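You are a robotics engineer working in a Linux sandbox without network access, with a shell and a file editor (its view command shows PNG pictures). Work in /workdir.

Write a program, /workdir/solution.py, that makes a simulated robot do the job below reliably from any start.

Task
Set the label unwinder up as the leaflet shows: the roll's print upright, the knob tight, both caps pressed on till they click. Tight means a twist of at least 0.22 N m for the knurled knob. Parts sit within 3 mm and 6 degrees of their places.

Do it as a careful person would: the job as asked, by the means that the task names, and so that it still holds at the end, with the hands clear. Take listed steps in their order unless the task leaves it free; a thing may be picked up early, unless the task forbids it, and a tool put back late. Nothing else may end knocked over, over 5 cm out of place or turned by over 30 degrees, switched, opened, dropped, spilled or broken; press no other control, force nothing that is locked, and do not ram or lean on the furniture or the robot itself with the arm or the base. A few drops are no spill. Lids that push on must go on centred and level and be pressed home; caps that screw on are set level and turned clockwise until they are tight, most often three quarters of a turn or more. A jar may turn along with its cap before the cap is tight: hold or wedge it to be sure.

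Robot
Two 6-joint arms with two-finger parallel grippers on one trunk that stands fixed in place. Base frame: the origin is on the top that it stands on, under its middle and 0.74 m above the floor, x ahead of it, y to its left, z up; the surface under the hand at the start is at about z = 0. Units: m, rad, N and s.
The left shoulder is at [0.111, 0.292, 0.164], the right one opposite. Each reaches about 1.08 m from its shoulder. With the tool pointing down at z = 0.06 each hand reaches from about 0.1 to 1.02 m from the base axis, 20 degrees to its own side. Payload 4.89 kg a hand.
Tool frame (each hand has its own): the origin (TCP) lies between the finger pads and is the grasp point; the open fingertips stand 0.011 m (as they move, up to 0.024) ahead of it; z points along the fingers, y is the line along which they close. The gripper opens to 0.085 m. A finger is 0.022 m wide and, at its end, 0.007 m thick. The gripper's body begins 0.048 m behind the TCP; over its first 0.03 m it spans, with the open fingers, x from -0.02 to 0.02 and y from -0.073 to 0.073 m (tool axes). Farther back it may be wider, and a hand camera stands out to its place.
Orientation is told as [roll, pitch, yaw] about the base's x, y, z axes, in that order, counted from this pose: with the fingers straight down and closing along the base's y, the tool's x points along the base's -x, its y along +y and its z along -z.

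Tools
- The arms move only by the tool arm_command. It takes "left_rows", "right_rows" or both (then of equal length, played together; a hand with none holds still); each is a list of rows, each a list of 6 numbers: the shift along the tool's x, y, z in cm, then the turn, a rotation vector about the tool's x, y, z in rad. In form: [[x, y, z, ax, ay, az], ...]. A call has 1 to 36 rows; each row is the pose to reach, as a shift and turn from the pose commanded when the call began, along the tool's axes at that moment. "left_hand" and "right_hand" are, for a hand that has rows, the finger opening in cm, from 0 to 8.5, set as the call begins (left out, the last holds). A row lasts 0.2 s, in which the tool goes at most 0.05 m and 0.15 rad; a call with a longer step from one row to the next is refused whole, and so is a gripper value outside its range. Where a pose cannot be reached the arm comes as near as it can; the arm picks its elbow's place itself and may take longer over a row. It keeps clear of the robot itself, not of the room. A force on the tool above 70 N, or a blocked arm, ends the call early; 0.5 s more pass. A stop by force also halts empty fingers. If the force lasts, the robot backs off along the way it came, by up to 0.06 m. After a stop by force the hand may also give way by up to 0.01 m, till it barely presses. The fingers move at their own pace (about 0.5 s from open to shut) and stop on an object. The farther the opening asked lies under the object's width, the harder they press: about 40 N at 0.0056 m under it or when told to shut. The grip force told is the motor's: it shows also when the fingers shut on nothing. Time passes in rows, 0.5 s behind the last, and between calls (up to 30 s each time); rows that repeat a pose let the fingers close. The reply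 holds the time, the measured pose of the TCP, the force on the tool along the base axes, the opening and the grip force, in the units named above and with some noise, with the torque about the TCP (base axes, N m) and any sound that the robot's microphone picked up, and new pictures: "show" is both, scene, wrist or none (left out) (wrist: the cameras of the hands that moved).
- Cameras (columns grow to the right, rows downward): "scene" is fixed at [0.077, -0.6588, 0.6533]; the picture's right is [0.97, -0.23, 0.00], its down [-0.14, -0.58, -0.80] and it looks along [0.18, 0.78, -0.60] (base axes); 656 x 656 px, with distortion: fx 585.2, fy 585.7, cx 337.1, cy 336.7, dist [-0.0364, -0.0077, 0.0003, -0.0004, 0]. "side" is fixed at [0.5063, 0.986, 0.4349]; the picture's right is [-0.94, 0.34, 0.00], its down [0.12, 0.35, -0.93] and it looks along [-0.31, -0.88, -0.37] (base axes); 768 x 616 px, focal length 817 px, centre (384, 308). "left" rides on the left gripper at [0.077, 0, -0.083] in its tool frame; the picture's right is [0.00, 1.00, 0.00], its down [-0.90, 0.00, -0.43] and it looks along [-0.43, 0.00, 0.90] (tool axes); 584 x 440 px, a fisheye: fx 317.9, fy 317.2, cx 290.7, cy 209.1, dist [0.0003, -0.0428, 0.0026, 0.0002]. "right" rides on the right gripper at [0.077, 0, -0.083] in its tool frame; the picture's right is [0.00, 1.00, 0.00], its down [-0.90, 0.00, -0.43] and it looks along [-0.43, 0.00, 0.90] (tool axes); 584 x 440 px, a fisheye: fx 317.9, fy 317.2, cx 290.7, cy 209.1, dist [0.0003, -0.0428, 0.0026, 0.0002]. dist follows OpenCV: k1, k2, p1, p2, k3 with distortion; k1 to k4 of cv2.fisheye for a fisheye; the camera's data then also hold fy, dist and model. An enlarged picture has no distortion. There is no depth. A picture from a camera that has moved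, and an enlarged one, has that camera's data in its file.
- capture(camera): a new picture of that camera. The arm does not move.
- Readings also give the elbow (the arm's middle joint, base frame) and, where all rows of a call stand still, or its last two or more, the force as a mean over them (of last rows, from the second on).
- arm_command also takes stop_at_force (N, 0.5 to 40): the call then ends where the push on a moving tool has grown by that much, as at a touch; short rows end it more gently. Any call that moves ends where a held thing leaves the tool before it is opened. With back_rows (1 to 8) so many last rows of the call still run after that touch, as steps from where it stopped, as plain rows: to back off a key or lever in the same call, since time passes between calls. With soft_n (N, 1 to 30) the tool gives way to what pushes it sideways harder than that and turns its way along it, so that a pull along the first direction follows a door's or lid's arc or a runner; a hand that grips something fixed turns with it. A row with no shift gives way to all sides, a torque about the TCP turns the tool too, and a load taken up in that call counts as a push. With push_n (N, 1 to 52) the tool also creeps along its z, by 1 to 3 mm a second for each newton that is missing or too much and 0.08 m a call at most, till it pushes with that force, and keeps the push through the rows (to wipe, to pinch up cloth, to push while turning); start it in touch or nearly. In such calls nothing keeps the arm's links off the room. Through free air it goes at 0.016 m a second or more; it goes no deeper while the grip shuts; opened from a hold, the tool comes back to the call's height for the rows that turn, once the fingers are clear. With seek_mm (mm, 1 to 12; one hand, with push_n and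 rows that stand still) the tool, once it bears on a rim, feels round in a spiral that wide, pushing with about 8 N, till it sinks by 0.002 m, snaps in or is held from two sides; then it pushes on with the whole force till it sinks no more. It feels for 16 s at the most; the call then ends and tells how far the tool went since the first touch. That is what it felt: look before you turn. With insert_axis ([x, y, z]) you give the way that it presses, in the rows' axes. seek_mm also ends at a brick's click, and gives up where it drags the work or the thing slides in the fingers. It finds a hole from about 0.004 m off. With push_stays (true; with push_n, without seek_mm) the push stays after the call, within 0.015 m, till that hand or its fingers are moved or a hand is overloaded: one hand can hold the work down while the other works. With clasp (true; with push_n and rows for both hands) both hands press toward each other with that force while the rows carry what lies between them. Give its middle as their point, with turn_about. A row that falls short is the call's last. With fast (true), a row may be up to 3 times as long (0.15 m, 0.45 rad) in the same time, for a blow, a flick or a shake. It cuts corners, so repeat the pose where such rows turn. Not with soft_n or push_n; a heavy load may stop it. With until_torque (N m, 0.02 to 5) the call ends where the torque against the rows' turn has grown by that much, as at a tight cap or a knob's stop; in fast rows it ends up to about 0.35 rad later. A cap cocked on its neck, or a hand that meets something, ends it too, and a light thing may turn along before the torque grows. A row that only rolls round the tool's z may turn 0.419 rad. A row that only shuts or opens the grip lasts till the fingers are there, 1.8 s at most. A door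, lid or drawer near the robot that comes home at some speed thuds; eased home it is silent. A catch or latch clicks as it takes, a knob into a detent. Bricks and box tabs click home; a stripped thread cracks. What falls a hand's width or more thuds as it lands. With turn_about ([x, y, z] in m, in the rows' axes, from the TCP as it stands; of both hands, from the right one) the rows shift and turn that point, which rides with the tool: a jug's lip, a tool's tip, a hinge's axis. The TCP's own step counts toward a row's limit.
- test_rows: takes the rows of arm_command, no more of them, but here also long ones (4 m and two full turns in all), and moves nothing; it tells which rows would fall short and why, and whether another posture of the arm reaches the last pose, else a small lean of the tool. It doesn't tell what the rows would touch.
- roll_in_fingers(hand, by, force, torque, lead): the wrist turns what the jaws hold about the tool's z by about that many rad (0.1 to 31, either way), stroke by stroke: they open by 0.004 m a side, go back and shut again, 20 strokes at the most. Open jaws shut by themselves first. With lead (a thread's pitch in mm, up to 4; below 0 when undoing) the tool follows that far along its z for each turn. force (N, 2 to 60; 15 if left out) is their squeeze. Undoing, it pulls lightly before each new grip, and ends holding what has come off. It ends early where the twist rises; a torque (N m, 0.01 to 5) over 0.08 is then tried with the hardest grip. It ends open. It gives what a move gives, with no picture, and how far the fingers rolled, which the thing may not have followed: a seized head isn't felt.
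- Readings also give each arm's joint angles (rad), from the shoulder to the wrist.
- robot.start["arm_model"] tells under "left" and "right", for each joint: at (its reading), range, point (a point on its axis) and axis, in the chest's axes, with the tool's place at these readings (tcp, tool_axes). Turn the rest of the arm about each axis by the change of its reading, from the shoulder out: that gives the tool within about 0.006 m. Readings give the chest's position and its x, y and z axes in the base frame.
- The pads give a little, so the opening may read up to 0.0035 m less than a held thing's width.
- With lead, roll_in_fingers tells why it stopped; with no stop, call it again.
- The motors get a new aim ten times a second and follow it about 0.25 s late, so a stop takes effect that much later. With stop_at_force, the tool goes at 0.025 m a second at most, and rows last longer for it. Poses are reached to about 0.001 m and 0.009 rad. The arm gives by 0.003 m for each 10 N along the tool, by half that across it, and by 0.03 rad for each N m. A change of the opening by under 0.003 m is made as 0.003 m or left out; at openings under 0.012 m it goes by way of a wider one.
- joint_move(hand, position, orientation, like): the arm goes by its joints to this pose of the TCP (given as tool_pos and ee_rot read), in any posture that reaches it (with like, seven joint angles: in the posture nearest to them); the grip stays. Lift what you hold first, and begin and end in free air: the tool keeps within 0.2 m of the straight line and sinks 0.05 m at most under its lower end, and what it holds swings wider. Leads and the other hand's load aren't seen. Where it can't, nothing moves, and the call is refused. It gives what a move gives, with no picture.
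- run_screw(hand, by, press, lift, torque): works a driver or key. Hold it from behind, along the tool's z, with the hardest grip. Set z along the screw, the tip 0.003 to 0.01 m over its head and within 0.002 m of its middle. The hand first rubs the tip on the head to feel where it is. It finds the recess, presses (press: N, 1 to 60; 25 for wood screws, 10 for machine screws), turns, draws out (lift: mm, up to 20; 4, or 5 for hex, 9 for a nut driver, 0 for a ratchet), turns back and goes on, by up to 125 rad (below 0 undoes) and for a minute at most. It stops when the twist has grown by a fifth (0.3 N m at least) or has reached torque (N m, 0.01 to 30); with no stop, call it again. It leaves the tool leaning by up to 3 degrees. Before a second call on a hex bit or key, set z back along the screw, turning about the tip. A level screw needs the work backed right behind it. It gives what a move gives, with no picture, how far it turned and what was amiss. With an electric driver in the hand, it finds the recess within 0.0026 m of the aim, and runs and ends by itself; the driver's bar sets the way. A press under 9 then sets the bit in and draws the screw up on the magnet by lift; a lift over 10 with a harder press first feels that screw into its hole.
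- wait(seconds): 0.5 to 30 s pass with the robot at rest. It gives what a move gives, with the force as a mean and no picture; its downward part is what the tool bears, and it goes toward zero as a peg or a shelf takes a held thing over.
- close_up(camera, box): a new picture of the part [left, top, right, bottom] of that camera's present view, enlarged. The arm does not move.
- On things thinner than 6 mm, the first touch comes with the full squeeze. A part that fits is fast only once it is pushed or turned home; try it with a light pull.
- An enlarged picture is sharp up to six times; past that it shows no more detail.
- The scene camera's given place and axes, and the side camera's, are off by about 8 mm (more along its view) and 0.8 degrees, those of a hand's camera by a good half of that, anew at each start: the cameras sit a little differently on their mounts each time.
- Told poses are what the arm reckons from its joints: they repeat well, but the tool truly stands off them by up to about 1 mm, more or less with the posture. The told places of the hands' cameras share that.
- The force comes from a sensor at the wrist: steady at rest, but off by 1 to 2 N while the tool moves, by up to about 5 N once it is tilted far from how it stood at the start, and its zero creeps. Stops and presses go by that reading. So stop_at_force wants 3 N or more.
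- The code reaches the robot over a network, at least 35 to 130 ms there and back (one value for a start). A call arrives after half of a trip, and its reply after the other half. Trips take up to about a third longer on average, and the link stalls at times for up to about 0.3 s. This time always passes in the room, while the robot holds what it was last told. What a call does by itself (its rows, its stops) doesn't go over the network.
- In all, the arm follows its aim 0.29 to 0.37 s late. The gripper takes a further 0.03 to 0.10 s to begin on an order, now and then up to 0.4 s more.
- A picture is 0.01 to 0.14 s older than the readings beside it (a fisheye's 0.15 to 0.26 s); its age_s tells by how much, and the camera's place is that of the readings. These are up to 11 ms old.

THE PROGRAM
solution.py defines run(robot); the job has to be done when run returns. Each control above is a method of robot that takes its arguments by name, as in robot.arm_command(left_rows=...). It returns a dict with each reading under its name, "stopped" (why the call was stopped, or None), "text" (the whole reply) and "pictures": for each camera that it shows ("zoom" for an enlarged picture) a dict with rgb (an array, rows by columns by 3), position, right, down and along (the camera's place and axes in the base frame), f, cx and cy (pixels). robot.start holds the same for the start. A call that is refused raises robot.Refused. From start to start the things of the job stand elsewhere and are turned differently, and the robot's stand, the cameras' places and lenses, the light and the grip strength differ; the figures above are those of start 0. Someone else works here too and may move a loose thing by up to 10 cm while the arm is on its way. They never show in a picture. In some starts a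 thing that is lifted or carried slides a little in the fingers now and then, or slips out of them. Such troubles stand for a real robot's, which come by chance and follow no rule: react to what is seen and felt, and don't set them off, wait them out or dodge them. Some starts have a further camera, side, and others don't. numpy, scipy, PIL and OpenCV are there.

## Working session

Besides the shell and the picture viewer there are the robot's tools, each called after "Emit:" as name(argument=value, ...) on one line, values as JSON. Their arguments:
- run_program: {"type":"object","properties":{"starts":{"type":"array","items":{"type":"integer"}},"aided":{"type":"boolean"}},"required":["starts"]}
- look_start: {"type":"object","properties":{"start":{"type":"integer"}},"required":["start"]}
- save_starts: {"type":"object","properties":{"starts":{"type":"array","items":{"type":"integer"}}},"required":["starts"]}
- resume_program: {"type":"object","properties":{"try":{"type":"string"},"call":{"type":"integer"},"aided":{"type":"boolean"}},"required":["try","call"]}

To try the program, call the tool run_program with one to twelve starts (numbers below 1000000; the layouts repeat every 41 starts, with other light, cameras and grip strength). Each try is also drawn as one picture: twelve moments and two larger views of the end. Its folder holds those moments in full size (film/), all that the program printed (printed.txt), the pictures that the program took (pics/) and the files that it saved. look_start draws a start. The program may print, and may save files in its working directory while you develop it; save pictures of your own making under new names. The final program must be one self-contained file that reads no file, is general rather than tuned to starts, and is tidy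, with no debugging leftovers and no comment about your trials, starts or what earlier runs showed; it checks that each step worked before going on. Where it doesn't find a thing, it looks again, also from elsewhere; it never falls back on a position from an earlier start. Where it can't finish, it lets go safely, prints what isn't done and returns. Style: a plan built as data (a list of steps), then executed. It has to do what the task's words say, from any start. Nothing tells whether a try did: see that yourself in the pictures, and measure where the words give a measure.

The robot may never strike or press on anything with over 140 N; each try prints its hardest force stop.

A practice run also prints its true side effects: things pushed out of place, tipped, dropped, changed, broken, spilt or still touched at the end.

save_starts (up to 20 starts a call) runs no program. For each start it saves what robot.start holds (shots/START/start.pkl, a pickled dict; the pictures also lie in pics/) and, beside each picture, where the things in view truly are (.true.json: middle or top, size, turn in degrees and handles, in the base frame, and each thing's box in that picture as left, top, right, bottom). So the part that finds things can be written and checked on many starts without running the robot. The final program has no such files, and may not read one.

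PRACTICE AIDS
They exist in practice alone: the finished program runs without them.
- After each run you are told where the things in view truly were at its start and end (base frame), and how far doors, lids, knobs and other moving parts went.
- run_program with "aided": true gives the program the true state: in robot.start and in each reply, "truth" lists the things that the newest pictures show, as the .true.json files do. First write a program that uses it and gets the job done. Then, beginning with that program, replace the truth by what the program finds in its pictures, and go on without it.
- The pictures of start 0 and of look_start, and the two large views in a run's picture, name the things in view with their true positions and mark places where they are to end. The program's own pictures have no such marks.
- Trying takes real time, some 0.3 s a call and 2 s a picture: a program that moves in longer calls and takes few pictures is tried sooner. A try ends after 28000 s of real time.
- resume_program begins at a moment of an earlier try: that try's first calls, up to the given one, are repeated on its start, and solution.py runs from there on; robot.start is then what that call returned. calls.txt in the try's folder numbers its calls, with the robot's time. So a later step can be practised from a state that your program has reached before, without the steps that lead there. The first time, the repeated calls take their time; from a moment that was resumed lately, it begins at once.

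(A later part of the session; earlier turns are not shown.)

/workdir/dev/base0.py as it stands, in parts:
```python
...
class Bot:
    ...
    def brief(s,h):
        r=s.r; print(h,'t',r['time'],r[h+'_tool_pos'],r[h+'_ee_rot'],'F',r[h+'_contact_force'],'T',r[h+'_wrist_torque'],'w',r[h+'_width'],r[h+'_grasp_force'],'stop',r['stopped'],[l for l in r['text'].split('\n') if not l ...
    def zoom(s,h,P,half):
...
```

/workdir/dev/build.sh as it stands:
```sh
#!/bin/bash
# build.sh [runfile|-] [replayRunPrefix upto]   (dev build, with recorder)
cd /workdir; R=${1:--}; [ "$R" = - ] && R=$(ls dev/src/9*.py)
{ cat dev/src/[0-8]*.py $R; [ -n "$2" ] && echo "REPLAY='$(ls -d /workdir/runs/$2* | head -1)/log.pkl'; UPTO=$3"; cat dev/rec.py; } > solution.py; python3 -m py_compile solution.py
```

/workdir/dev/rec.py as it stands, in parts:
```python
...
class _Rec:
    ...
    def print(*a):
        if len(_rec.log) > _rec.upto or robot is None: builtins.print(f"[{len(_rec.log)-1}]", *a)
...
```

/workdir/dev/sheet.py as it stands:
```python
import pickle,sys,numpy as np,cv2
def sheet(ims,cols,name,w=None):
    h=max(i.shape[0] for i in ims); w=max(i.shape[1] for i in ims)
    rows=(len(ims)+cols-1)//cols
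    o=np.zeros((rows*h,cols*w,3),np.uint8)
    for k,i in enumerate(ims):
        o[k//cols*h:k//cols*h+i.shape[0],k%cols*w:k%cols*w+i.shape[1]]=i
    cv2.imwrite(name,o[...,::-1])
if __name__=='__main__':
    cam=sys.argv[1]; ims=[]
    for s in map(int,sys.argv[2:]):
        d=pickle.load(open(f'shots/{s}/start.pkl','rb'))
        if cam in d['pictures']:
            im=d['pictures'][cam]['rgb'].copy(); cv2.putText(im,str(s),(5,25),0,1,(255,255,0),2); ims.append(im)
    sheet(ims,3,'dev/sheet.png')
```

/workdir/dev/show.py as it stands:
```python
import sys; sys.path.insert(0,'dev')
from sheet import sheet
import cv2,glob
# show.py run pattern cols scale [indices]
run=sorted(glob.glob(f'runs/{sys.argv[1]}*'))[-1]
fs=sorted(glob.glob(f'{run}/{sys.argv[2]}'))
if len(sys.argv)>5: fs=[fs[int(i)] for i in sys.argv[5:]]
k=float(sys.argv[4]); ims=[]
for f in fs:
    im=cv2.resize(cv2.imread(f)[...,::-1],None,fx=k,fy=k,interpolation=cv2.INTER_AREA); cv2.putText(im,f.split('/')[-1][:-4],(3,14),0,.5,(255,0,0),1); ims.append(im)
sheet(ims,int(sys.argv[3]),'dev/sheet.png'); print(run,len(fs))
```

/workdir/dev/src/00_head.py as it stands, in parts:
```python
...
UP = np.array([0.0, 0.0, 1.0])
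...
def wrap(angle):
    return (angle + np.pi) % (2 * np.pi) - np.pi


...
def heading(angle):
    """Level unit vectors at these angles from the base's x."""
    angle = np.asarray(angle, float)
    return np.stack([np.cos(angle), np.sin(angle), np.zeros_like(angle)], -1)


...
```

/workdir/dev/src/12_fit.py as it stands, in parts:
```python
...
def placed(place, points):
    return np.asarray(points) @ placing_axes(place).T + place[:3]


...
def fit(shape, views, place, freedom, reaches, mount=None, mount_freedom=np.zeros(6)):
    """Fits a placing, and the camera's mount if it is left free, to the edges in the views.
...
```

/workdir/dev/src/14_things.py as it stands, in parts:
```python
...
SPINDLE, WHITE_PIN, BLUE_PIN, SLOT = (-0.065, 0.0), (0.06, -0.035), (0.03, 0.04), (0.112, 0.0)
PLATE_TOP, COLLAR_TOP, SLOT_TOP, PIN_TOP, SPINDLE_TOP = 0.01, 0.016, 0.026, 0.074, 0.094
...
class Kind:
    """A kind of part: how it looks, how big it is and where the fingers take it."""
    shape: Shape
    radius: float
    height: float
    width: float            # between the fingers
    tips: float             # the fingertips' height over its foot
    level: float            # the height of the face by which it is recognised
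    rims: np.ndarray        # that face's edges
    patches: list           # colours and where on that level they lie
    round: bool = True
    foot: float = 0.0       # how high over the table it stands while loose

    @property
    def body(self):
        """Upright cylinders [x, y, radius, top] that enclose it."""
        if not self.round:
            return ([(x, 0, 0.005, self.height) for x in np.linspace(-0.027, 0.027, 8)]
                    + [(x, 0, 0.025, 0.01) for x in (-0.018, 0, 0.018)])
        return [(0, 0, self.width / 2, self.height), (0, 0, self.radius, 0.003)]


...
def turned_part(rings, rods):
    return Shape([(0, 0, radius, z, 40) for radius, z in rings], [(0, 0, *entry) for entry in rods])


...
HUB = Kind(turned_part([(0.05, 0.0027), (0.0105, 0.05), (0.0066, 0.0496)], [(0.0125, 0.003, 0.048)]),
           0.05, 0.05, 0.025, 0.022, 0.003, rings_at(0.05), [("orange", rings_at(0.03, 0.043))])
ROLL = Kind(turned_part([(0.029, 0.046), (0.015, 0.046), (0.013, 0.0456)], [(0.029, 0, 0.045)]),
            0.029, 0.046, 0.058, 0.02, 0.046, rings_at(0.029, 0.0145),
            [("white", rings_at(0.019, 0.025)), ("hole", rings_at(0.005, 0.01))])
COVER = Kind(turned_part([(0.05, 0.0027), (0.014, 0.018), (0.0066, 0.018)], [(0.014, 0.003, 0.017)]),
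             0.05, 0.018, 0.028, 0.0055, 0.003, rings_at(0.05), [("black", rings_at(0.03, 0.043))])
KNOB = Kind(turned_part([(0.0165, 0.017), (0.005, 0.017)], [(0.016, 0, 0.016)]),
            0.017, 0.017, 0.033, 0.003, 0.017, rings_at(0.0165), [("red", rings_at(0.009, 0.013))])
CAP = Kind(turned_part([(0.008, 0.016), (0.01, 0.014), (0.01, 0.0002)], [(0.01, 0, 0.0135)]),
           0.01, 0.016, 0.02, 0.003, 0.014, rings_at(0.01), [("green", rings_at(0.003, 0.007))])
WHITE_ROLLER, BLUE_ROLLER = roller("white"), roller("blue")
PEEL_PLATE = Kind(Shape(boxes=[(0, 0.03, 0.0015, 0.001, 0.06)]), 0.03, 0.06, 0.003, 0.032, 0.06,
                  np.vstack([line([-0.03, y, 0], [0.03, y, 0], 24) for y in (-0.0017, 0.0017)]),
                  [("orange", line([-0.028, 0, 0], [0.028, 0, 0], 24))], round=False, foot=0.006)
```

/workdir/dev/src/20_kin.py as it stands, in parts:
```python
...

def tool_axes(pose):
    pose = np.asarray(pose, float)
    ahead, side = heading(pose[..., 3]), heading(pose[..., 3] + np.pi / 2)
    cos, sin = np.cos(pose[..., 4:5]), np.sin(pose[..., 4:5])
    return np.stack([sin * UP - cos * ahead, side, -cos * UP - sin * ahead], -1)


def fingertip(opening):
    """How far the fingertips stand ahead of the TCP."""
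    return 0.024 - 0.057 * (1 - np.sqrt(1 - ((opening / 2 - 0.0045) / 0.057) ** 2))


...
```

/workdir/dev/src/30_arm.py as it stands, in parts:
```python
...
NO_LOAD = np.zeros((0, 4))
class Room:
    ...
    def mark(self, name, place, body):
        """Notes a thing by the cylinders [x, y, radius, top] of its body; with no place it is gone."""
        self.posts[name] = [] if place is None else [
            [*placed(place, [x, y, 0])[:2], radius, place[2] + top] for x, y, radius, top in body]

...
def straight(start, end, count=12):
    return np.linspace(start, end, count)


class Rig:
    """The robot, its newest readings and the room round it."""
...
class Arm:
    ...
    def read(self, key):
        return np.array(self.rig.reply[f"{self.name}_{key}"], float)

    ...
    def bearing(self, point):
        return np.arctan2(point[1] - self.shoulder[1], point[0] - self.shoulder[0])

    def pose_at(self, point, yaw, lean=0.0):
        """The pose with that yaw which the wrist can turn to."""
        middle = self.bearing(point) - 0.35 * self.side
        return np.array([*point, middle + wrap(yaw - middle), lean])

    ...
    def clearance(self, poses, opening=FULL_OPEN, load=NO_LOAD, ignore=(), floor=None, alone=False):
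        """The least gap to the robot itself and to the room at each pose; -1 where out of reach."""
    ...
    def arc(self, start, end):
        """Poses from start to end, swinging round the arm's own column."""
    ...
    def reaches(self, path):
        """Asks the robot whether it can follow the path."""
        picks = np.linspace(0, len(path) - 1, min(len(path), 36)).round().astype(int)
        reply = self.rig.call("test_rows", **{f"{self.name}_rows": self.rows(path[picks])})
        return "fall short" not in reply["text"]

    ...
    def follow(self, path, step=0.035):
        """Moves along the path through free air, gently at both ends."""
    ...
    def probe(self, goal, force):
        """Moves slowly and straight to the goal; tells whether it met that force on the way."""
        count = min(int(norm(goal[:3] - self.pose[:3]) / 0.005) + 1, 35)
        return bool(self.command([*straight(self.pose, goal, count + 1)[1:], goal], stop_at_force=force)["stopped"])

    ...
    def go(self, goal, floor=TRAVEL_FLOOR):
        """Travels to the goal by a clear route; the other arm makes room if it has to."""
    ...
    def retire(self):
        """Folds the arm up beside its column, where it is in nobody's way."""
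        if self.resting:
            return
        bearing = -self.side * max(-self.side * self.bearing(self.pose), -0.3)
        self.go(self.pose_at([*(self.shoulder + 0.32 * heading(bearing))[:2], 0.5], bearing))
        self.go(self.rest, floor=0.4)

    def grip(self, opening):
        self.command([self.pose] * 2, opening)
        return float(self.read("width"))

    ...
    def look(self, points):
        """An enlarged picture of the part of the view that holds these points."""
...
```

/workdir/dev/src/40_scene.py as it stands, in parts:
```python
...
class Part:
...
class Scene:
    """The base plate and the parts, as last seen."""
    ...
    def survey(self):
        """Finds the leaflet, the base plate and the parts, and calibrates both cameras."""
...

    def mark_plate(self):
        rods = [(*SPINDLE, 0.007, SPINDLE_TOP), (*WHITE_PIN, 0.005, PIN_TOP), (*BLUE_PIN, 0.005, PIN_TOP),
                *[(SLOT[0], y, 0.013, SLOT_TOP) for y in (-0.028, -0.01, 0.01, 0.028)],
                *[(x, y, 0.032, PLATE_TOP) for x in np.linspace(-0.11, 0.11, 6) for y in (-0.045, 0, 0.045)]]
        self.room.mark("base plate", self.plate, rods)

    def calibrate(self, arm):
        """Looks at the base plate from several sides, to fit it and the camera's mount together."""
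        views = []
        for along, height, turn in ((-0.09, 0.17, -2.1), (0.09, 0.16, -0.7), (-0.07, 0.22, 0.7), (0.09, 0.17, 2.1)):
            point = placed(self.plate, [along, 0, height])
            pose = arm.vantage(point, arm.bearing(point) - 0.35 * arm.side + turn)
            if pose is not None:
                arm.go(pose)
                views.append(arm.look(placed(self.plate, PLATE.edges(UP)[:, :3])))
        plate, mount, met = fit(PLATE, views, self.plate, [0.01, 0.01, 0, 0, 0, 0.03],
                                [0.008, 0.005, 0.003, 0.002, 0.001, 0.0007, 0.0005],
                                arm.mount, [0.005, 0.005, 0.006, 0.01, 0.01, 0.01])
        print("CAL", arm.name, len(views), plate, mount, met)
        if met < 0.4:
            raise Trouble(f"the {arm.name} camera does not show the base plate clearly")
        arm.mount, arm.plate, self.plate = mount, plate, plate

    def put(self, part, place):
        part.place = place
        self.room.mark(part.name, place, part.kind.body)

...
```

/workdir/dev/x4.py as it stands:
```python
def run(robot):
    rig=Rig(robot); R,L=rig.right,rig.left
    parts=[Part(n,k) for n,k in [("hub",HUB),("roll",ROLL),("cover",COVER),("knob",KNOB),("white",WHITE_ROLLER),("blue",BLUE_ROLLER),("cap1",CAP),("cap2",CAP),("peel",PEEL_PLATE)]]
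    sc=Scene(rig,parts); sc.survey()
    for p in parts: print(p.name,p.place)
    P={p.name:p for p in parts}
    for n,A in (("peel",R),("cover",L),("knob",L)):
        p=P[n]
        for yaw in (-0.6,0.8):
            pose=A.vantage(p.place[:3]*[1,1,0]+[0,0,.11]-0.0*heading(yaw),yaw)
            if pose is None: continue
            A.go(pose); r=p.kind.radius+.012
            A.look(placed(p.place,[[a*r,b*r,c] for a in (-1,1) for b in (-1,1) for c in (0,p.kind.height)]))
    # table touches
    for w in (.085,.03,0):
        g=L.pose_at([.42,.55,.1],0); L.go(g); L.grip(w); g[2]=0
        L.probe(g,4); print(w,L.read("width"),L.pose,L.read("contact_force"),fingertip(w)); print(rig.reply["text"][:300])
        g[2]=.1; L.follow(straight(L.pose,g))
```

View /workdir/dev/sheet.png

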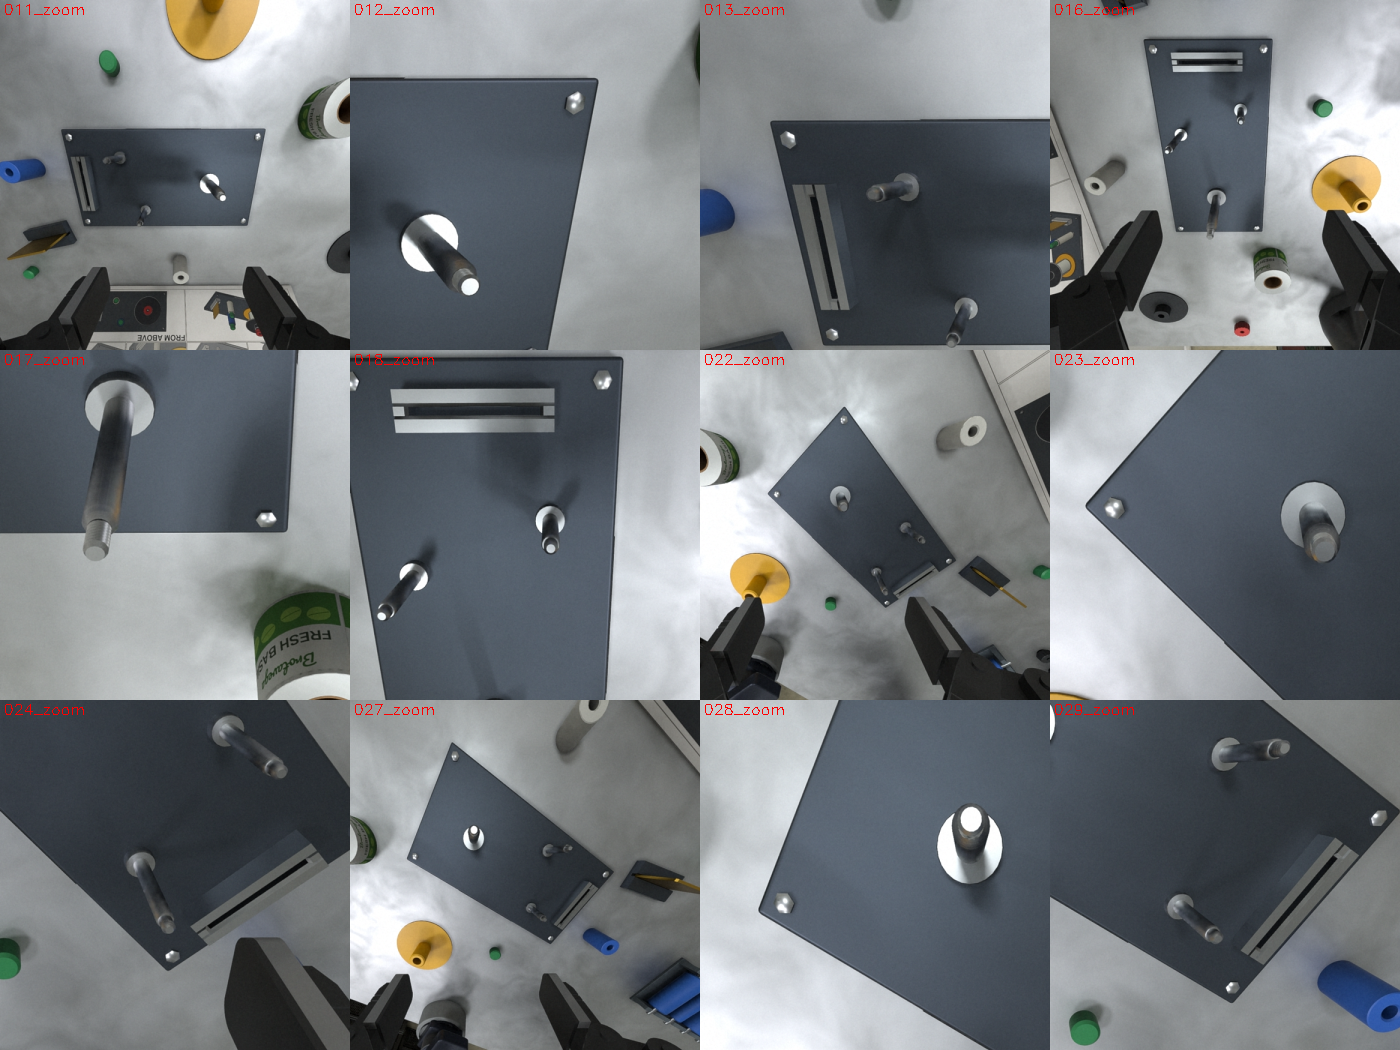

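```bash
cd /workdir; python3 - <<'E'
p='/workdir/dev/src/20_kin.py'; s=open(p).read()
s=s.replace("0.024 - 0.057 * (1 - np.sqrt(1 - ((opening / 2 - 0.0045) / 0.057) ** 2))","0.024 - 0.06 * (1 - np.sqrt(1 - ((opening / 2 - 0.0045) / 0.06) ** 2))")
s=s.replace('''def tool_axes(pose):
    pose = np.asarray(pose, float)
    ahead, side = heading(pose[..., 3]), heading(pose[..., 3] + np.pi / 2)
    cos, sin = np.cos(pose[..., 4:5]), np.sin(pose[..., 4:5])
    return np.stack([sin * UP - cos * ahead, side, -cos * UP - sin * ahead], -1)
''','''def hand_axes(pose):
    """The base's axes turned by the pose's lean and yaw."""
    pose = np.asarray(pose, float)
    ahead, side = heading(pose[..., 3]), heading(pose[..., 3] + np.pi / 2)
    cos, sin = np.cos(pose[..., 4:5]), np.sin(pose[..., 4:5])
    return np.stack([cos * ahead - sin * UP, side, cos * UP + sin * ahead], -1)


def tool_axes(pose):
    return hand_axes(pose) * [-1, 1, -1]


def shifted(pose, shift):
    return pose + [*shift, 0, 0]


def backed_off(pose, distance):
    """The pose drawn back along its fingers."""
    return shifted(pose, distance * hand_axes(pose)[:, 2])
''')
open(p,'w').write(s)
p='/workdir/dev/src/14_things.py'; s=open(p).read()
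s=s.replace('''COVER = Kind(turned_part([(0.05, 0.0027), (0.014, 0.018), (0.0066, 0.018)], [(0.014, 0.003, 0.017)]),
             0.05, 0.018, 0.028,''','''COVER = Kind(turned_part([(0.05, 0.0027), (0.0157, 0.0175), (0.0066, 0.0175)], [(0.016, 0.003, 0.017)]),
             0.05, 0.018, 0.032,''')
s=s.replace("turned_part([(0.0165, 0.017), (0.005, 0.017)], [(0.016, 0, 0.016)])","turned_part([(0.0164, 0.017), (0.0052, 0.017), (0.0042, 0.016), (0.0164, 0.0005)], [(0.016, 0, 0.015)])")
open(p,'w').write(s)
p='/workdir/dev/src/40_scene.py'; s=open(p).read()
a=s.index("    def mark_plate"); b=s.index("    def calibrate")
s=s[:a]+'''    def mark_plate(self):
        slab = [(x, y, 0.032, PLATE_TOP) for x in np.linspace(-0.11, 0.11, 6) for y in (-0.045, 0, 0.045)]
        self.room.mark("base plate", self.plate, slab)
        self.room.mark(SPINDLE, self.plate, [(*SPINDLE, 0.007, SPINDLE_TOP)])
        self.room.mark(SLOT, self.plate, [(SLOT[0], y, 0.013, SLOT_TOP) for y in (-0.028, -0.01, 0.01, 0.028)])
        for pin in (WHITE_PIN, BLUE_PIN):
            self.room.mark(pin, self.plate, [(*pin, 0.005, PIN_TOP)])

'''+s[b:]
s=s.replace('''        print("CAL", arm.name, len(views), plate, mount, met)
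''','''        print("CAL", arm.name, len(views), plate[[0,1,5]], mount, round(met,2))  #DBG
''')
open(p,'w').write(s)
E
cat > dev/src/50_hand.py <<'E'
# ---------------------------------------------------------------- handling parts

HOVER = 0.085               # how far the hand stands off a part while it looks at it
SLACK = 0.02                # how much wider than a part the fingers open
LEANS = (0.0, 0.15, -0.15, 0.3, -0.3, 0.5, -0.5)
YAWS = np.arange(24) * np.pi / 12


@dataclass
class Hold:
    """How a part sits in the fingers: its foot in the hand's axes, and its tilt against the hand's lean."""
    part: Part
    foot: np.ndarray
    tilt: float

    @classmethod
    def of(cls, part, place, pose):
        return cls(part, (place[:3] - pose[:3]) @ hand_axes(pose), place[4] - pose[4])

    def place_at(self, pose):
        return np.array([*(pose[:3] + hand_axes(pose) @ self.foot), 0, pose[4] + self.tilt, pose[3]])

    def pose_for(self, arm, foot, yaw):
        """The pose that stands the part upright with its foot there."""
        pose = arm.pose_at(foot, yaw, -self.tilt)
        return shifted(pose, -hand_axes(pose) @ self.foot)

    @property
    def balls(self):
        return np.array([[*placed(self.place_at(np.zeros(5)), ball[:3]) * [-1, 1, -1], ball[3]]
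                         for ball in self.part.kind.balls])


def grip_pose(arm, kind, place, yaw, lean):
    rise = kind.tips + 0.008 * np.cos(lean) + 0.011 * abs(np.sin(lean))
    return backed_off(arm.pose_at(place[:3] + rise * UP, yaw, lean), fingertip(kind.width) - 0.008)


def yaws_for(kind, yaw):
    return YAWS if kind.round else np.array([yaw, yaw + np.pi])


def roomiest(arm, poses, kind, ignore):
    """Of these gripping poses, the one with the most room round its way in: its merit and itself."""
    ways = np.array([[backed_off(pose, distance) for distance in (0, HOVER / 2, HOVER)] for pose in poses])
    gaps = arm.clearance(ways.reshape(-1, 5), kind.width + SLACK, ignore=ignore, alone=True).reshape(-1, 3).min(1)
    turns = np.abs(ways[:, 0, 3] - arm.bearing(poses[0]) + 0.35 * arm.side)
    merits = np.minimum(gaps, 0.03) - 0.001 * turns
    return merits.max(), poses[merits.argmax()]


def box_round(kind, place, margin):
    radius = kind.radius + margin
    return placed(place, list(itertools.product((-radius, radius), (-radius, radius), (0, kind.height))))


E
python3 - <<'E'
p='/workdir/dev/src/14_things.py'; s=open(p).read()
s=s.replace('''    @property
    def body(self):''','''    @property
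    def balls(self):
        """Balls [x, y, z, radius] that fill it out."""
        spread = heading(np.arange(8) * np.pi / 4) if self.round else heading([0, np.pi])
        return [(*(self.radius - 0.008) * way[:2], z, 0.008) for way in spread for z in (0.008, self.height - 0.008)]

    @property
    def body(self):''',1)
open(p,'w').write(s)
E
cat > dev/x5.py <<'E'
def say(A,tag):
    r=A.rig.reply
    print(tag,A.pose,'F',A.read('contact_force'),'T',A.read('wrist_torque'),'w',A.read('width'),A.read('grasp_force'),r['stopped'],[l for l in r['text'].split('\n') if not l.startswith(('left','right','chest','time'))])
def pick(sc,A,p):
    k=p.kind; A.grip(k.width+SLACK)
    m,g=roomiest(A,[grip_pose(A,k,p.place,y,0) for y in yaws_for(k,p.place[5])],k,[p.name]); print(p.name,m,g)
    A.go(backed_off(g,HOVER))
    pl,_,met=fit(k.shape,[A.look(box_round(k,p.place,.008))],p.place,[.005,.005,0,0,0,0 if k.round else .1],[.004,.002,.001,.0005]); print('hover fit',pl,met)
    yaw=g[3] if k.round else g[3]+wrap(2*(pl[5]-g[3]))/2
    pl[5]=yaw; g=grip_pose(A,k,pl,yaw,0)
    print('touch',A.probe(g,5)); say(A,'down')
    pl2,_,met=fit(k.shape,[A.look(box_round(k,pl,.005))],pl,[.005,.005,0,0,0,0 if k.round else .1],[.002,.001,.0005]); print('low fit',pl2,met)
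    A.grip(max(k.width-.008,0)); say(A,'closed')
    pl3,_,met=fit(k.shape,[A.look(box_round(k,pl,.005))],pl,[.005,.005,0,0,0,0 if k.round else .1],[.002,.001,.0005]); print('closed fit',pl3,met)
    h=Hold.of(p,pl3,A.pose); A.load=h.balls; sc.put(p,None); p.loose=False
    A.follow(straight(A.pose,backed_off(A.pose,.095))); return h
def over(sc,A,h,seat,mouth):
    k=h.part.kind; foot=placed(A.plate,[*seat,mouth+.012])
    m,g=roomiest(A,[h.pose_for(A,foot,y) for y in yaws_for(k,A.plate[5]+np.pi/2)],k,[seat]); print('over',m,g)
    hi=shifted(g,max(.02,.09-foot[2])*UP); A.go(hi); A.follow(straight(A.pose,g))
    e=h.place_at(A.pose)
    pl,_,met=fit(k.shape,[A.look(box_round(k,e,.012))],e,[.003,.001,.003,0,.05,0],[.002,.001,.0005]); print('inhand',(pl-e)[:3]@hand_axes(A.pose)*1000,pl[4]-e[4],met)
    return g
def down(A,h,g,seat,home,f=8):
    goal=h.pose_for(A,placed(A.plate,[*seat,home-.004]),g[3]); t=A.probe(goal,f); say(A,'in'); print('foot z',h.place_at(A.pose)[2],t)
def release(sc,A,h,seat):
    k=h.part.kind; pl=h.place_at(A.pose); sc.room.mark(h.part.name,pl,k.body); sc.room.posts[seat]+=sc.room.posts.pop(h.part.name)
    A.grip(k.width+.012); A.load=NO_LOAD; g=A.pose; g[2]=.15; A.follow(straight(A.pose,g)); A.look(box_round(k,pl,.02))
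def setup(robot):
    rig=Rig(robot)
    parts=[Part(n,k) for n,k in [("hub",HUB),("roll",ROLL),("cover",COVER),("knob",KNOB),("white",WHITE_ROLLER),("blue",BLUE_ROLLER),("cap1",CAP),("cap2",CAP),("peel",PEEL_PLATE)]]
    sc=Scene(rig,parts); sc.survey()
    return sc,rig.right,rig.left,{p.name:p for p in parts}
def first(robot):
    sc,R,L,P=setup(robot)
    for n,A,seat,mouth,home in (("hub",L,SPINDLE,.094,.016),("roll",L,SPINDLE,.094,.019),("cover",L,SPINDLE,.094,.066)):
        h=pick(sc,A,P[n]); g=over(sc,A,h,seat,mouth); down(A,h,g,seat,home); release(sc,A,h,seat)
    h=pick(sc,L,P['knob']); g=over(sc,L,h,SPINDLE,.094); down(L,h,g,SPINDLE,.08,5)
    return sc,R,L,P,h
def run(robot):
    first(robot)
E
dev/build.sh dev/x5.py 010 71
```

```text
(no output)
```

Emit:
resume_program(try="runs/010_start0", call=71, aided=true)

```text
start 0: the program ran to its end; ended at 235 s after 66 calls; force stops 0; side effects: none; picture: runs/011_start0/film.png
truly, at the start (base frame, m): hub flange middle [0.144, 0.11, 0.025], turned -95.0 degrees; basil label roll middle [0.249, 0.262, 0.023], turned 13.0 degrees; cover flange middle [0.459, 0.399, 0.009], turned -129.0 degrees; guide roller middle [0.314, -0.133, 0.025], turned -171.0 degrees; guide roller middle [0.479, 0.079, 0.025], turned 1.0 degrees; peel plate middle [0.424, -0.141, 0.036], turned -77.0 degrees; knurled knob middle [0.298, 0.458, 0.009], turned -140.0 degrees; retaining cap middle [0.199, -0.006, 0.008], turned -132.0 degrees; retaining cap middle [0.5, -0.201, 0.008], turned 179.0 degrees; leaflet middle [0.632, 0.089, 0.133], turned -90.0 degrees; plate stand middle [0.424, -0.141, 0.008], turned -77.0 degrees
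truly, at the end (base frame, m): hub flange middle [0.335, 0.119, 0.041], turned -65.0 degrees; basil label roll middle [0.336, 0.119, 0.042], turned -2.0 degrees; cover flange middle [0.539, 0.419, 0.009], turned -129.0 degrees; guide roller middle [0.314, -0.133, 0.025], turned -171.0 degrees; guide roller middle [0.479, 0.079, 0.025], turned 1.0 degrees; peel plate middle [0.424, -0.141, 0.036], turned -77.0 degrees; knurled knob middle [0.3, 0.455, 0.009], turned -138.0 degrees; retaining cap middle [0.199, -0.006, 0.008], turned -132.0 degrees; retaining cap middle [0.5, -0.201, 0.008], turned 179.0 degrees; plate stand middle [0.424, -0.141, 0.008], turned -77.0 degrees; leaflet middle [0.632, 0.089, 0.133], turned -90.0 degrees; thick roller middle [0.31, -0.342, 0.03], turned -90.0 degrees; thinnest roller middle [0.31, -0.4, 0.03], turned -90.0 degrees; thumb nut middle [0.435, -0.415, 0.009], turned -90.0 degrees; roller rack middle [0.31, -0.43, 0.017], turned -90.0 degrees; thickest roller middle [0.31, -0.458, 0.03], turned -90.0 degrees
2618] 0.9130434782608695
[96] closed [ 0.2483  0.2611  0.0396 -0.26    0.002 ] F [-0.8  0.2  3.8] T [0.   0.01 0.02] w 0.0581 39.2 None []
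[97] closed fit [ 0.2482  0.2612  0.      0.      0.     -0.2618] 0.8405797101449275
[98] over 0.02995684562045567 [ 0.3348  0.1193  0.1456 -0.5236  0.002 ]
[102] inhand [ 0.7386  0.1308 -0.3096] -0.005104591470951306 0.855072463768116
[103] in [ 0.3351  0.1194  0.0582 -0.531   0.002 ] F [0.2 0.2 0.9] T [-0.05  0.03  0.  ] w 0.0581 39.5 stopped in row 20 (left hand): the force on the tool changed by as much as was asked; the commanded pose now lies on the row's line, as far along as the tool got ["stopped in row 20 (left hand): the force on the tool changed by as much as was asked; the commanded pose now lies on the row's line, as far along as the tool got"]
[103] foot z 0.0186 True
[107] cover 0.02996578286887514 [0.4575 0.3987 0.0284 0.2618 0.    ]
[110] hover fit [0.4588 0.3988 0.     0.     0.     0.    ] 0.78125
[111] touch False
[111] down [ 0.459   0.3984  0.0281  0.26   -0.    ] F [0.1 0.5 0.6] T [-0.07  0.01  0.  ] w 0.052 0.0 None []
[112] low fit [0.4592 0.3988 0.     0.     0.     0.2618] 0.078125
[113] closed [ 0.459   0.3984  0.0281  0.26   -0.    ] F [0.2 0.7 0.5] T [-0.1   0.02  0.  ] w 0.0241 0.0 None []
[114] closed fit [0.4587 0.3984 0.     0.     0.     0.2618] 0.1640625
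[115] over 0.029956544616953986 [ 0.3349  0.1192  0.1341 -0.5236 -0.    ]
[119] inhand [-0.2538  0.3795  1.0019] -0.01772394462690363 0.2109375
[120] in [ 0.3354  0.1201  0.0895 -0.524  -0.005 ] F [0.1 0.2 0.6] T [-0.04  0.01  0.  ] w 0.0241 0.0 None []
[120] foot z 0.06139905691108342 False
[124] knob 0.009807421207428486 [0.297  0.4557 0.0258 0.5236 0.    ]
[127] hover fit [0.2978 0.4571 0.     0.     0.     0.    ] 0.7919463087248322
[128] touch False
[128] down [ 0.2982  0.4569  0.0385  0.522  -0.005 ] F [0.7 0.8 0.4] T [-0.12  0.1   0.02] w 0.0527 0.0 None []
[129] low fit [0.2973 0.4575 0.     0.     0.     0.5236] 0.7972972972972973
[130] closed [ 0.2978  0.457   0.0404  0.522  -0.006 ] F [ 1.2 -0.6  5.7] T [-0.16 -0.02 -0.02] w 0.0258 1.4 None []
[131] closed fit [0.2979 0.457  0.     0.     0.     0.5236] 0.49324324324324326
[132] over 0.029956962950868075 [ 0.3347  0.1194  0.1464 -0.5236 -0.006 ]
[136] inhand [-1.1265  0.3646  4.0953] -0.01047254346302961 0.1891891891891892
[137] in [ 0.3351  0.1196  0.1165 -0.525  -0.007 ] F [-0.1  0.4  0.3] T [-0.07 -0.01  0.01] w 0.0255 0.1 None []
[137] foot z 0.07610005894306104 False
```

```bash
cd /workdir; cut -c1-260 runs/011_start0/printed.txt | head -22; tail -5 runs/011_start0/calls.txt; head -3 runs/011_start0/calls.txt; python3 - <<'E'
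import pickle
log=pickle.load(open('runs/011_start0/log.pkl','rb'))
for i in range(104,131):
    n,kw,r=log[i]; print(i,n,r.get('time'),[t['centre'] for t in r.get('truth',[]) if t['name']=='cover flange'], r.get('left_tool_pos'), r.get('stopped'), r['text'][-150:] if i==128 else '')
E
```

```text
[71] CAL right 4 [ 0.3343  0.0554 -1.5698] [-0.0017 -0.0006  0.0056  0.0046  0.0012  0.0038] 0.68
[72] hub 0.029909326912978266 [ 0.144   0.1094  0.0455 -1.0472  0.    ]
[76] hover fit [0.1436 0.1102 0.     0.     0.     0.    ] 0.9347826086956522
[77] touch False
[77] down [ 0.1436  0.1103  0.0459 -1.046   0.    ] F [0.8 0.4 0.1] T [-0.05  0.14  0.  ] w 0.0452 0.1 None []
[78] low fit [ 0.1434  0.1105  0.      0.      0.     -1.0472] 0.7218045112781954
[79] closed [ 0.1437  0.1103  0.0459 -1.046   0.    ] F [0.4 0.2 0.4] T [-0.02  0.07  0.  ] w 0.0245 39.1 None []
[80] closed fit [ 0.1439  0.1107  0.      0.      0.     -1.0472] 0.6992481203007519
[81] over 0.0299571299135867 [ 0.3347  0.119   0.1519 -0.5236  0.    ]
[85] inhand [-0.3477 -0.7655 -0.2561] 0.01170723597967132 0.7368421052631579
[86] in [ 0.3344  0.1191  0.0619 -0.523   0.    ] F [0.1 0.1 1.7] T [-0.04 -0.02  0.01] w 0.0245 38.6 stopped in row 20 (left hand): the force on the tool changed by as much as was asked; the commanded pose now lies on the row's line, as far along as the tool 
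[86] foot z 0.015999999999999993 True
[90] roll 0.024132831841157366 [ 0.249   0.2596  0.0388 -0.2618  0.    ]
[93] hover fit [0.2482 0.2615 0.     0.     0.     0.    ] 0.9782608695652174
[94] touch False
[94] down [ 0.2481  0.2611  0.0393 -0.262   0.003 ] F [-0.4  0.1  0.9] T [-0.03 -0.06 -0.01] w 0.0779 0.0 None []
[95] low fit [ 0.2484  0.2616  0.      0.      0.     -0.2618] 0.9130434782608695
[96] closed [ 0.2483  0.2611  0.0396 -0.26    0.002 ] F [-0.8  0.2  3.8] T [0.   0.01 0.02] w 0.0581 39.2 None []
[97] closed fit [ 0.2482  0.2612  0.      0.      0.     -0.2618] 0.8405797101449275
[98] over 0.02995684562045567 [ 0.3348  0.1193  0.1456 -0.5236  0.002 ]
[102] inhand [ 0.7386  0.1308 -0.3096] -0.005104591470951306 0.855072463768116
[103] in [ 0.3351  0.1194  0.0582 -0.531   0.002 ] F [0.2 0.2 0.9] T [-0.05  0.03  0.  ] w 0.0581 39.5 stopped in row 20 (left hand): the force on the tool changed by as much as was asked; the commanded pose now lies on the row's line, as far along as the tool
133 228.1 s test_rows
134 231.5 s arm_command
135 233.0 s arm_command
136 233.1 s close_up
137 235.4 s arm_command
1 0.2 s test_rows
2 2.6 s arm_command
3 2.7 s test_rows
104 arm_command 191.0 [[0.459, 0.399, 0.009]] [0.3351, 0.1194, 0.0582] None 
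105 arm_command 192.8 [[0.459, 0.399, 0.009]] [0.3349, 0.1195, 0.1501] None 
106 close_up None [[0.459, 0.399, 0.009]] None None 
107 arm_command 194.2 [[0.459, 0.399, 0.009]] [0.3349, 0.1195, 0.1501] None 
108 test_rows None [[0.459, 0.399, 0.009]] None None 
109 arm_command 197.4 [[0.459, 0.399, 0.009]] [0.4575, 0.399, 0.1138] None 
110 close_up None [[0.459, 0.399, 0.009]] None None 
111 arm_command 201.9 [[0.539, 0.419, 0.009]] [0.459, 0.3984, 0.0281] None 
112 close_up None [[0.539, 0.419, 0.009]] None None 
113 arm_command 203.1 [[0.539, 0.419, 0.009]] [0.459, 0.3984, 0.0281] None 
114 close_up None [[0.539, 0.419, 0.009]] None None 
115 arm_command 205.1 [[0.539, 0.419, 0.009]] [0.4585, 0.3981, 0.1229] None 
116 test_rows None [[0.539, 0.419, 0.009]] None None 
117 arm_command 208.3 [[0.539, 0.419, 0.009]] [0.3356, 0.1199, 0.1551] None 
118 arm_command 209.8 [[0.539, 0.419, 0.009]] [0.3343, 0.1188, 0.1345] None 
119 close_up None [[0.539, 0.419, 0.009]] None None 
120 arm_command 212.5 [[0.539, 0.419, 0.009]] [0.3354, 0.1201, 0.0895] None 
121 arm_command 213.6 [[0.539, 0.419, 0.009]] [0.3352, 0.1194, 0.0894] None 
122 arm_command 215.3 [[0.539, 0.419, 0.009]] [0.3354, 0.1199, 0.1507] None 
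123 close_up None [[0.539, 0.419, 0.009]] None None 
124 arm_command 216.4 [[0.539, 0.419, 0.009]] [0.3354, 0.1199, 0.1506] None 
125 test_rows None [[0.539, 0.419, 0.009]] None None 
126 arm_command 220.0 [[0.539, 0.419, 0.009]] [0.2981, 0.4558, 0.1114] None 
127 close_up None [[0.539, 0.419, 0.009]] None None 
128 arm_command 224.0 [[0.539, 0.419, 0.009]] [0.2982, 0.4569, 0.0385] None  turn about the tool's z of: [2.793, -3.142]
chest position: [-0.0001, 0.0002, 0.1639]
chest axes: [[1.0, 0.0, 0.0], [0.0, 1.0, 0.0], [0.0, 0.0, 1.0]]
129 close_up None [[0.539, 0.419, 0.009]] None None 
130 arm_command 226.0 [[0.539, 0.419, 0.009]] [0.2978, 0.457, 0.0404] None 
```

```bash
cd /workdir; python3 - <<'E'
import pickle
log=pickle.load(open('runs/011_start0/log.pkl','rb'))
print(log[128][2]['text']); print(log[128][2].keys()); print(log[130][2]['text'][-500:])
E
python3 dev/show.py 011 'pics/*zoom.png' 6 0.4 8 9 10 11 12 13 14 15 16 17 18 19
```

```text
time: 224.0
left_tool_pos: [0.2982, 0.4569, 0.0385]
left_ee_rot: [0.0, -0.005, 0.522]
left_contact_force: [0.7, 0.8, 0.4]
left_wrist_torque: [-0.12, 0.1, 0.02]
left_width: 0.0527
left_grasp_force: 0.0
left_joint angles: [-0.745, -0.468, 0.0, 2.775, 2.313, 1.569, -0.223]
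left_elbow: [-0.0761, 0.2851, 0.5428]
left hand out of reach, approached as far as the arm can: row 16 (row 16: the arm would meet the robot's body; short by 0.003 m and 0.0 rad)
right_tool_pos: [0.3354, -0.0359, 0.1694]
right_ee_rot: [0.0, -0.003, 2.702]
right_contact_force: [-0.3, 0.4, 0.2]
right_wrist_torque: [-0.05, -0.04, 0.02]
right_width: 0.0853
right_grasp_force: 0.1
right_joint angles: [0.66, 0.009, 0.0, 2.032, 2.039, 1.567, -2.042]
right_elbow: [0.059, -0.4119, 0.5891]
left joints allow a turn about the tool's z of: [2.793, -3.142]
chest position: [-0.0001, 0.0002, 0.1639]
chest axes: [[1.0, 0.0, 0.0], [0.0, 1.0, 0.0], [0.0, 0.0, 1.0]]
dict_keys(['stopped', 'text', 'time', 'left_tool_pos', 'left_ee_rot', 'left_contact_force', 'left_wrist_torque', 'left_width', 'left_grasp_force', 'left_joint angles', 'left_elbow', 'left hand out of reach, approached as far as the arm can', 'right_tool_pos', 'right_ee_rot', 'right_contact_force', 'right_wrist_torque', 'right_width', 'right_grasp_force', 'right_joint angles', 'right_elbow', "left joints allow a turn about the tool's z of", 'chest position', 'chest axes', 'truth', 'pictures'])
-0.0359, 0.1694]
right_ee_rot: [0.0, -0.003, 2.702]
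right_contact_force: [-0.4, 0.4, 0.2]
right_mean force: [-0.35, 0.3, 0.21]
right_wrist_torque: [-0.07, -0.06, 0.02]
right_width: 0.0853
right_grasp_force: 0.1
right_joint angles: [0.66, 0.009, 0.0, 2.032, 2.039, 1.567, -2.042]
right_elbow: [0.059, -0.4119, 0.5891]
left joints allow a turn about the tool's z of: [2.793, -3.142]
chest position: [-0.0001, 0.0002, 0.1639]
chest axes: [[1.0, 0.0, 0.0001], [0.0, 1.0, 0.0001], [-0.0001, -0.0001, 1.0]]
runs/011_start0 12
```

View /workdir/dev/sheet.png

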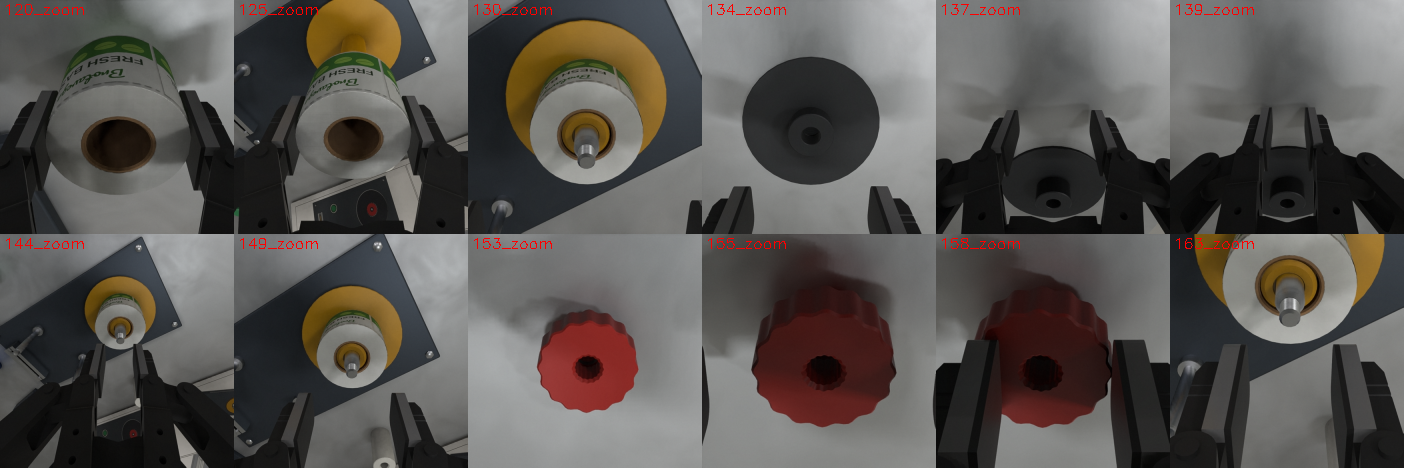

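```bash
cd /workdir; cat > dev/x6.py <<'E'
def run(robot):
    rig=Rig(robot); R,L=rig.right,rig.left; rng=np.random.default_rng(1); D=[]
    for A in (L,R):
        A.other.retire()
        for b in (-1.0,0.0,0.9):
            b*=-A.side
            A.go(A.pose_at([*(A.shoulder+.34*heading(b))[:2],.3],b))
            n=0
            while n<110:
                if b*A.side>.5 and n%2: pt=[rng.uniform(0,.13),rng.uniform(-.15,.15)]
                else: pt=(A.shoulder+rng.uniform(.11,.32)*heading(b+rng.uniform(-.5,.5)))[:2]
                g=A.pose_at([*pt,rng.uniform(.024,.06)],rng.uniform(-np.pi,np.pi),rng.choice([0,0,0,.15,-.15,.3,-.3,.5,-.5]))
                c=A.clearance([g,backed_off(g,.085)],.05).min()
                if not -.015<c<.04: continue
                path=np.vstack([A.arc(A.pose,backed_off(g,.085))[::2],straight(backed_off(g,.085),g,4)])
                if A.clearance(path,.05).min()<c-.002: continue
                A.grip(.05) if n==0 else None
                ok=A.reaches(path); n+=1
                t=robot_text=_rec.log[-1][2]['text']
                D.append((A.name,A.shoulder,g,c,ok,t))
    pickle.dump(D,open('D.pkl','wb'))
E
dev/build.sh dev/x6.py
```

```text
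(no output)
```

Emit:
run_program(starts=[0], aided=true)

```text
start 0: the program ran to its end; ended at 99 s after 687 calls; force stops 0; side effects: none; picture: runs/012_start0/film.png
truly, at the start (base frame, m): hub flange middle [0.144, 0.11, 0.025], turned -95.0 degrees; basil label roll middle [0.249, 0.262, 0.023], turned 13.0 degrees; cover flange middle [0.459, 0.399, 0.009], turned -129.0 degrees; guide roller middle [0.314, -0.133, 0.025], turned -171.0 degrees; guide roller middle [0.479, 0.079, 0.025], turned 1.0 degrees; peel plate middle [0.424, -0.141, 0.036], turned -77.0 degrees; knurled knob middle [0.298, 0.458, 0.009], turned -140.0 degrees; retaining cap middle [0.199, -0.006, 0.008], turned -132.0 degrees; retaining cap middle [0.5, -0.201, 0.008], turned 179.0 degrees; leaflet middle [0.632, 0.089, 0.133], turned -90.0 degrees; plate stand middle [0.424, -0.141, 0.008], turned -77.0 degrees
truly, at the end (base frame, m): hub flange middle [0.144, 0.11, 0.025], turned -95.0 degrees; basil label roll middle [0.249, 0.262, 0.023], turned 13.0 degrees; cover flange middle [0.459, 0.399, 0.009], turned -129.0 degrees; guide roller middle [0.314, -0.133, 0.025], turned -171.0 degrees; guide roller middle [0.479, 0.079, 0.025], turned 1.0 degrees; peel plate middle [0.424, -0.141, 0.036], turned -77.0 degrees; knurled knob middle [0.298, 0.458, 0.009], turned -140.0 degrees; retaining cap middle [0.199, -0.006, 0.008], turned -132.0 degrees; retaining cap middle [0.5, -0.201, 0.008], turned 179.0 degrees; thin roller middle [0.31, -0.516, 0.03], turned -90.0 degrees; thickest roller middle [0.31, -0.458, 0.03], turned -90.0 degrees; thumb nut middle [0.435, -0.495, 0.009], turned -90.0 degrees; roller rack middle [0.31, -0.43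, 0.017], turned -90.0 degrees; catch tray middle [0.296, -0.955, 0.017], turned -90.0 degrees; thinnest roller middle [0.31, -0.4, 0.03], turned -90.0 degrees; leaflet middle [0.629, -0.755, 0.133], turned -90.0 degrees
```

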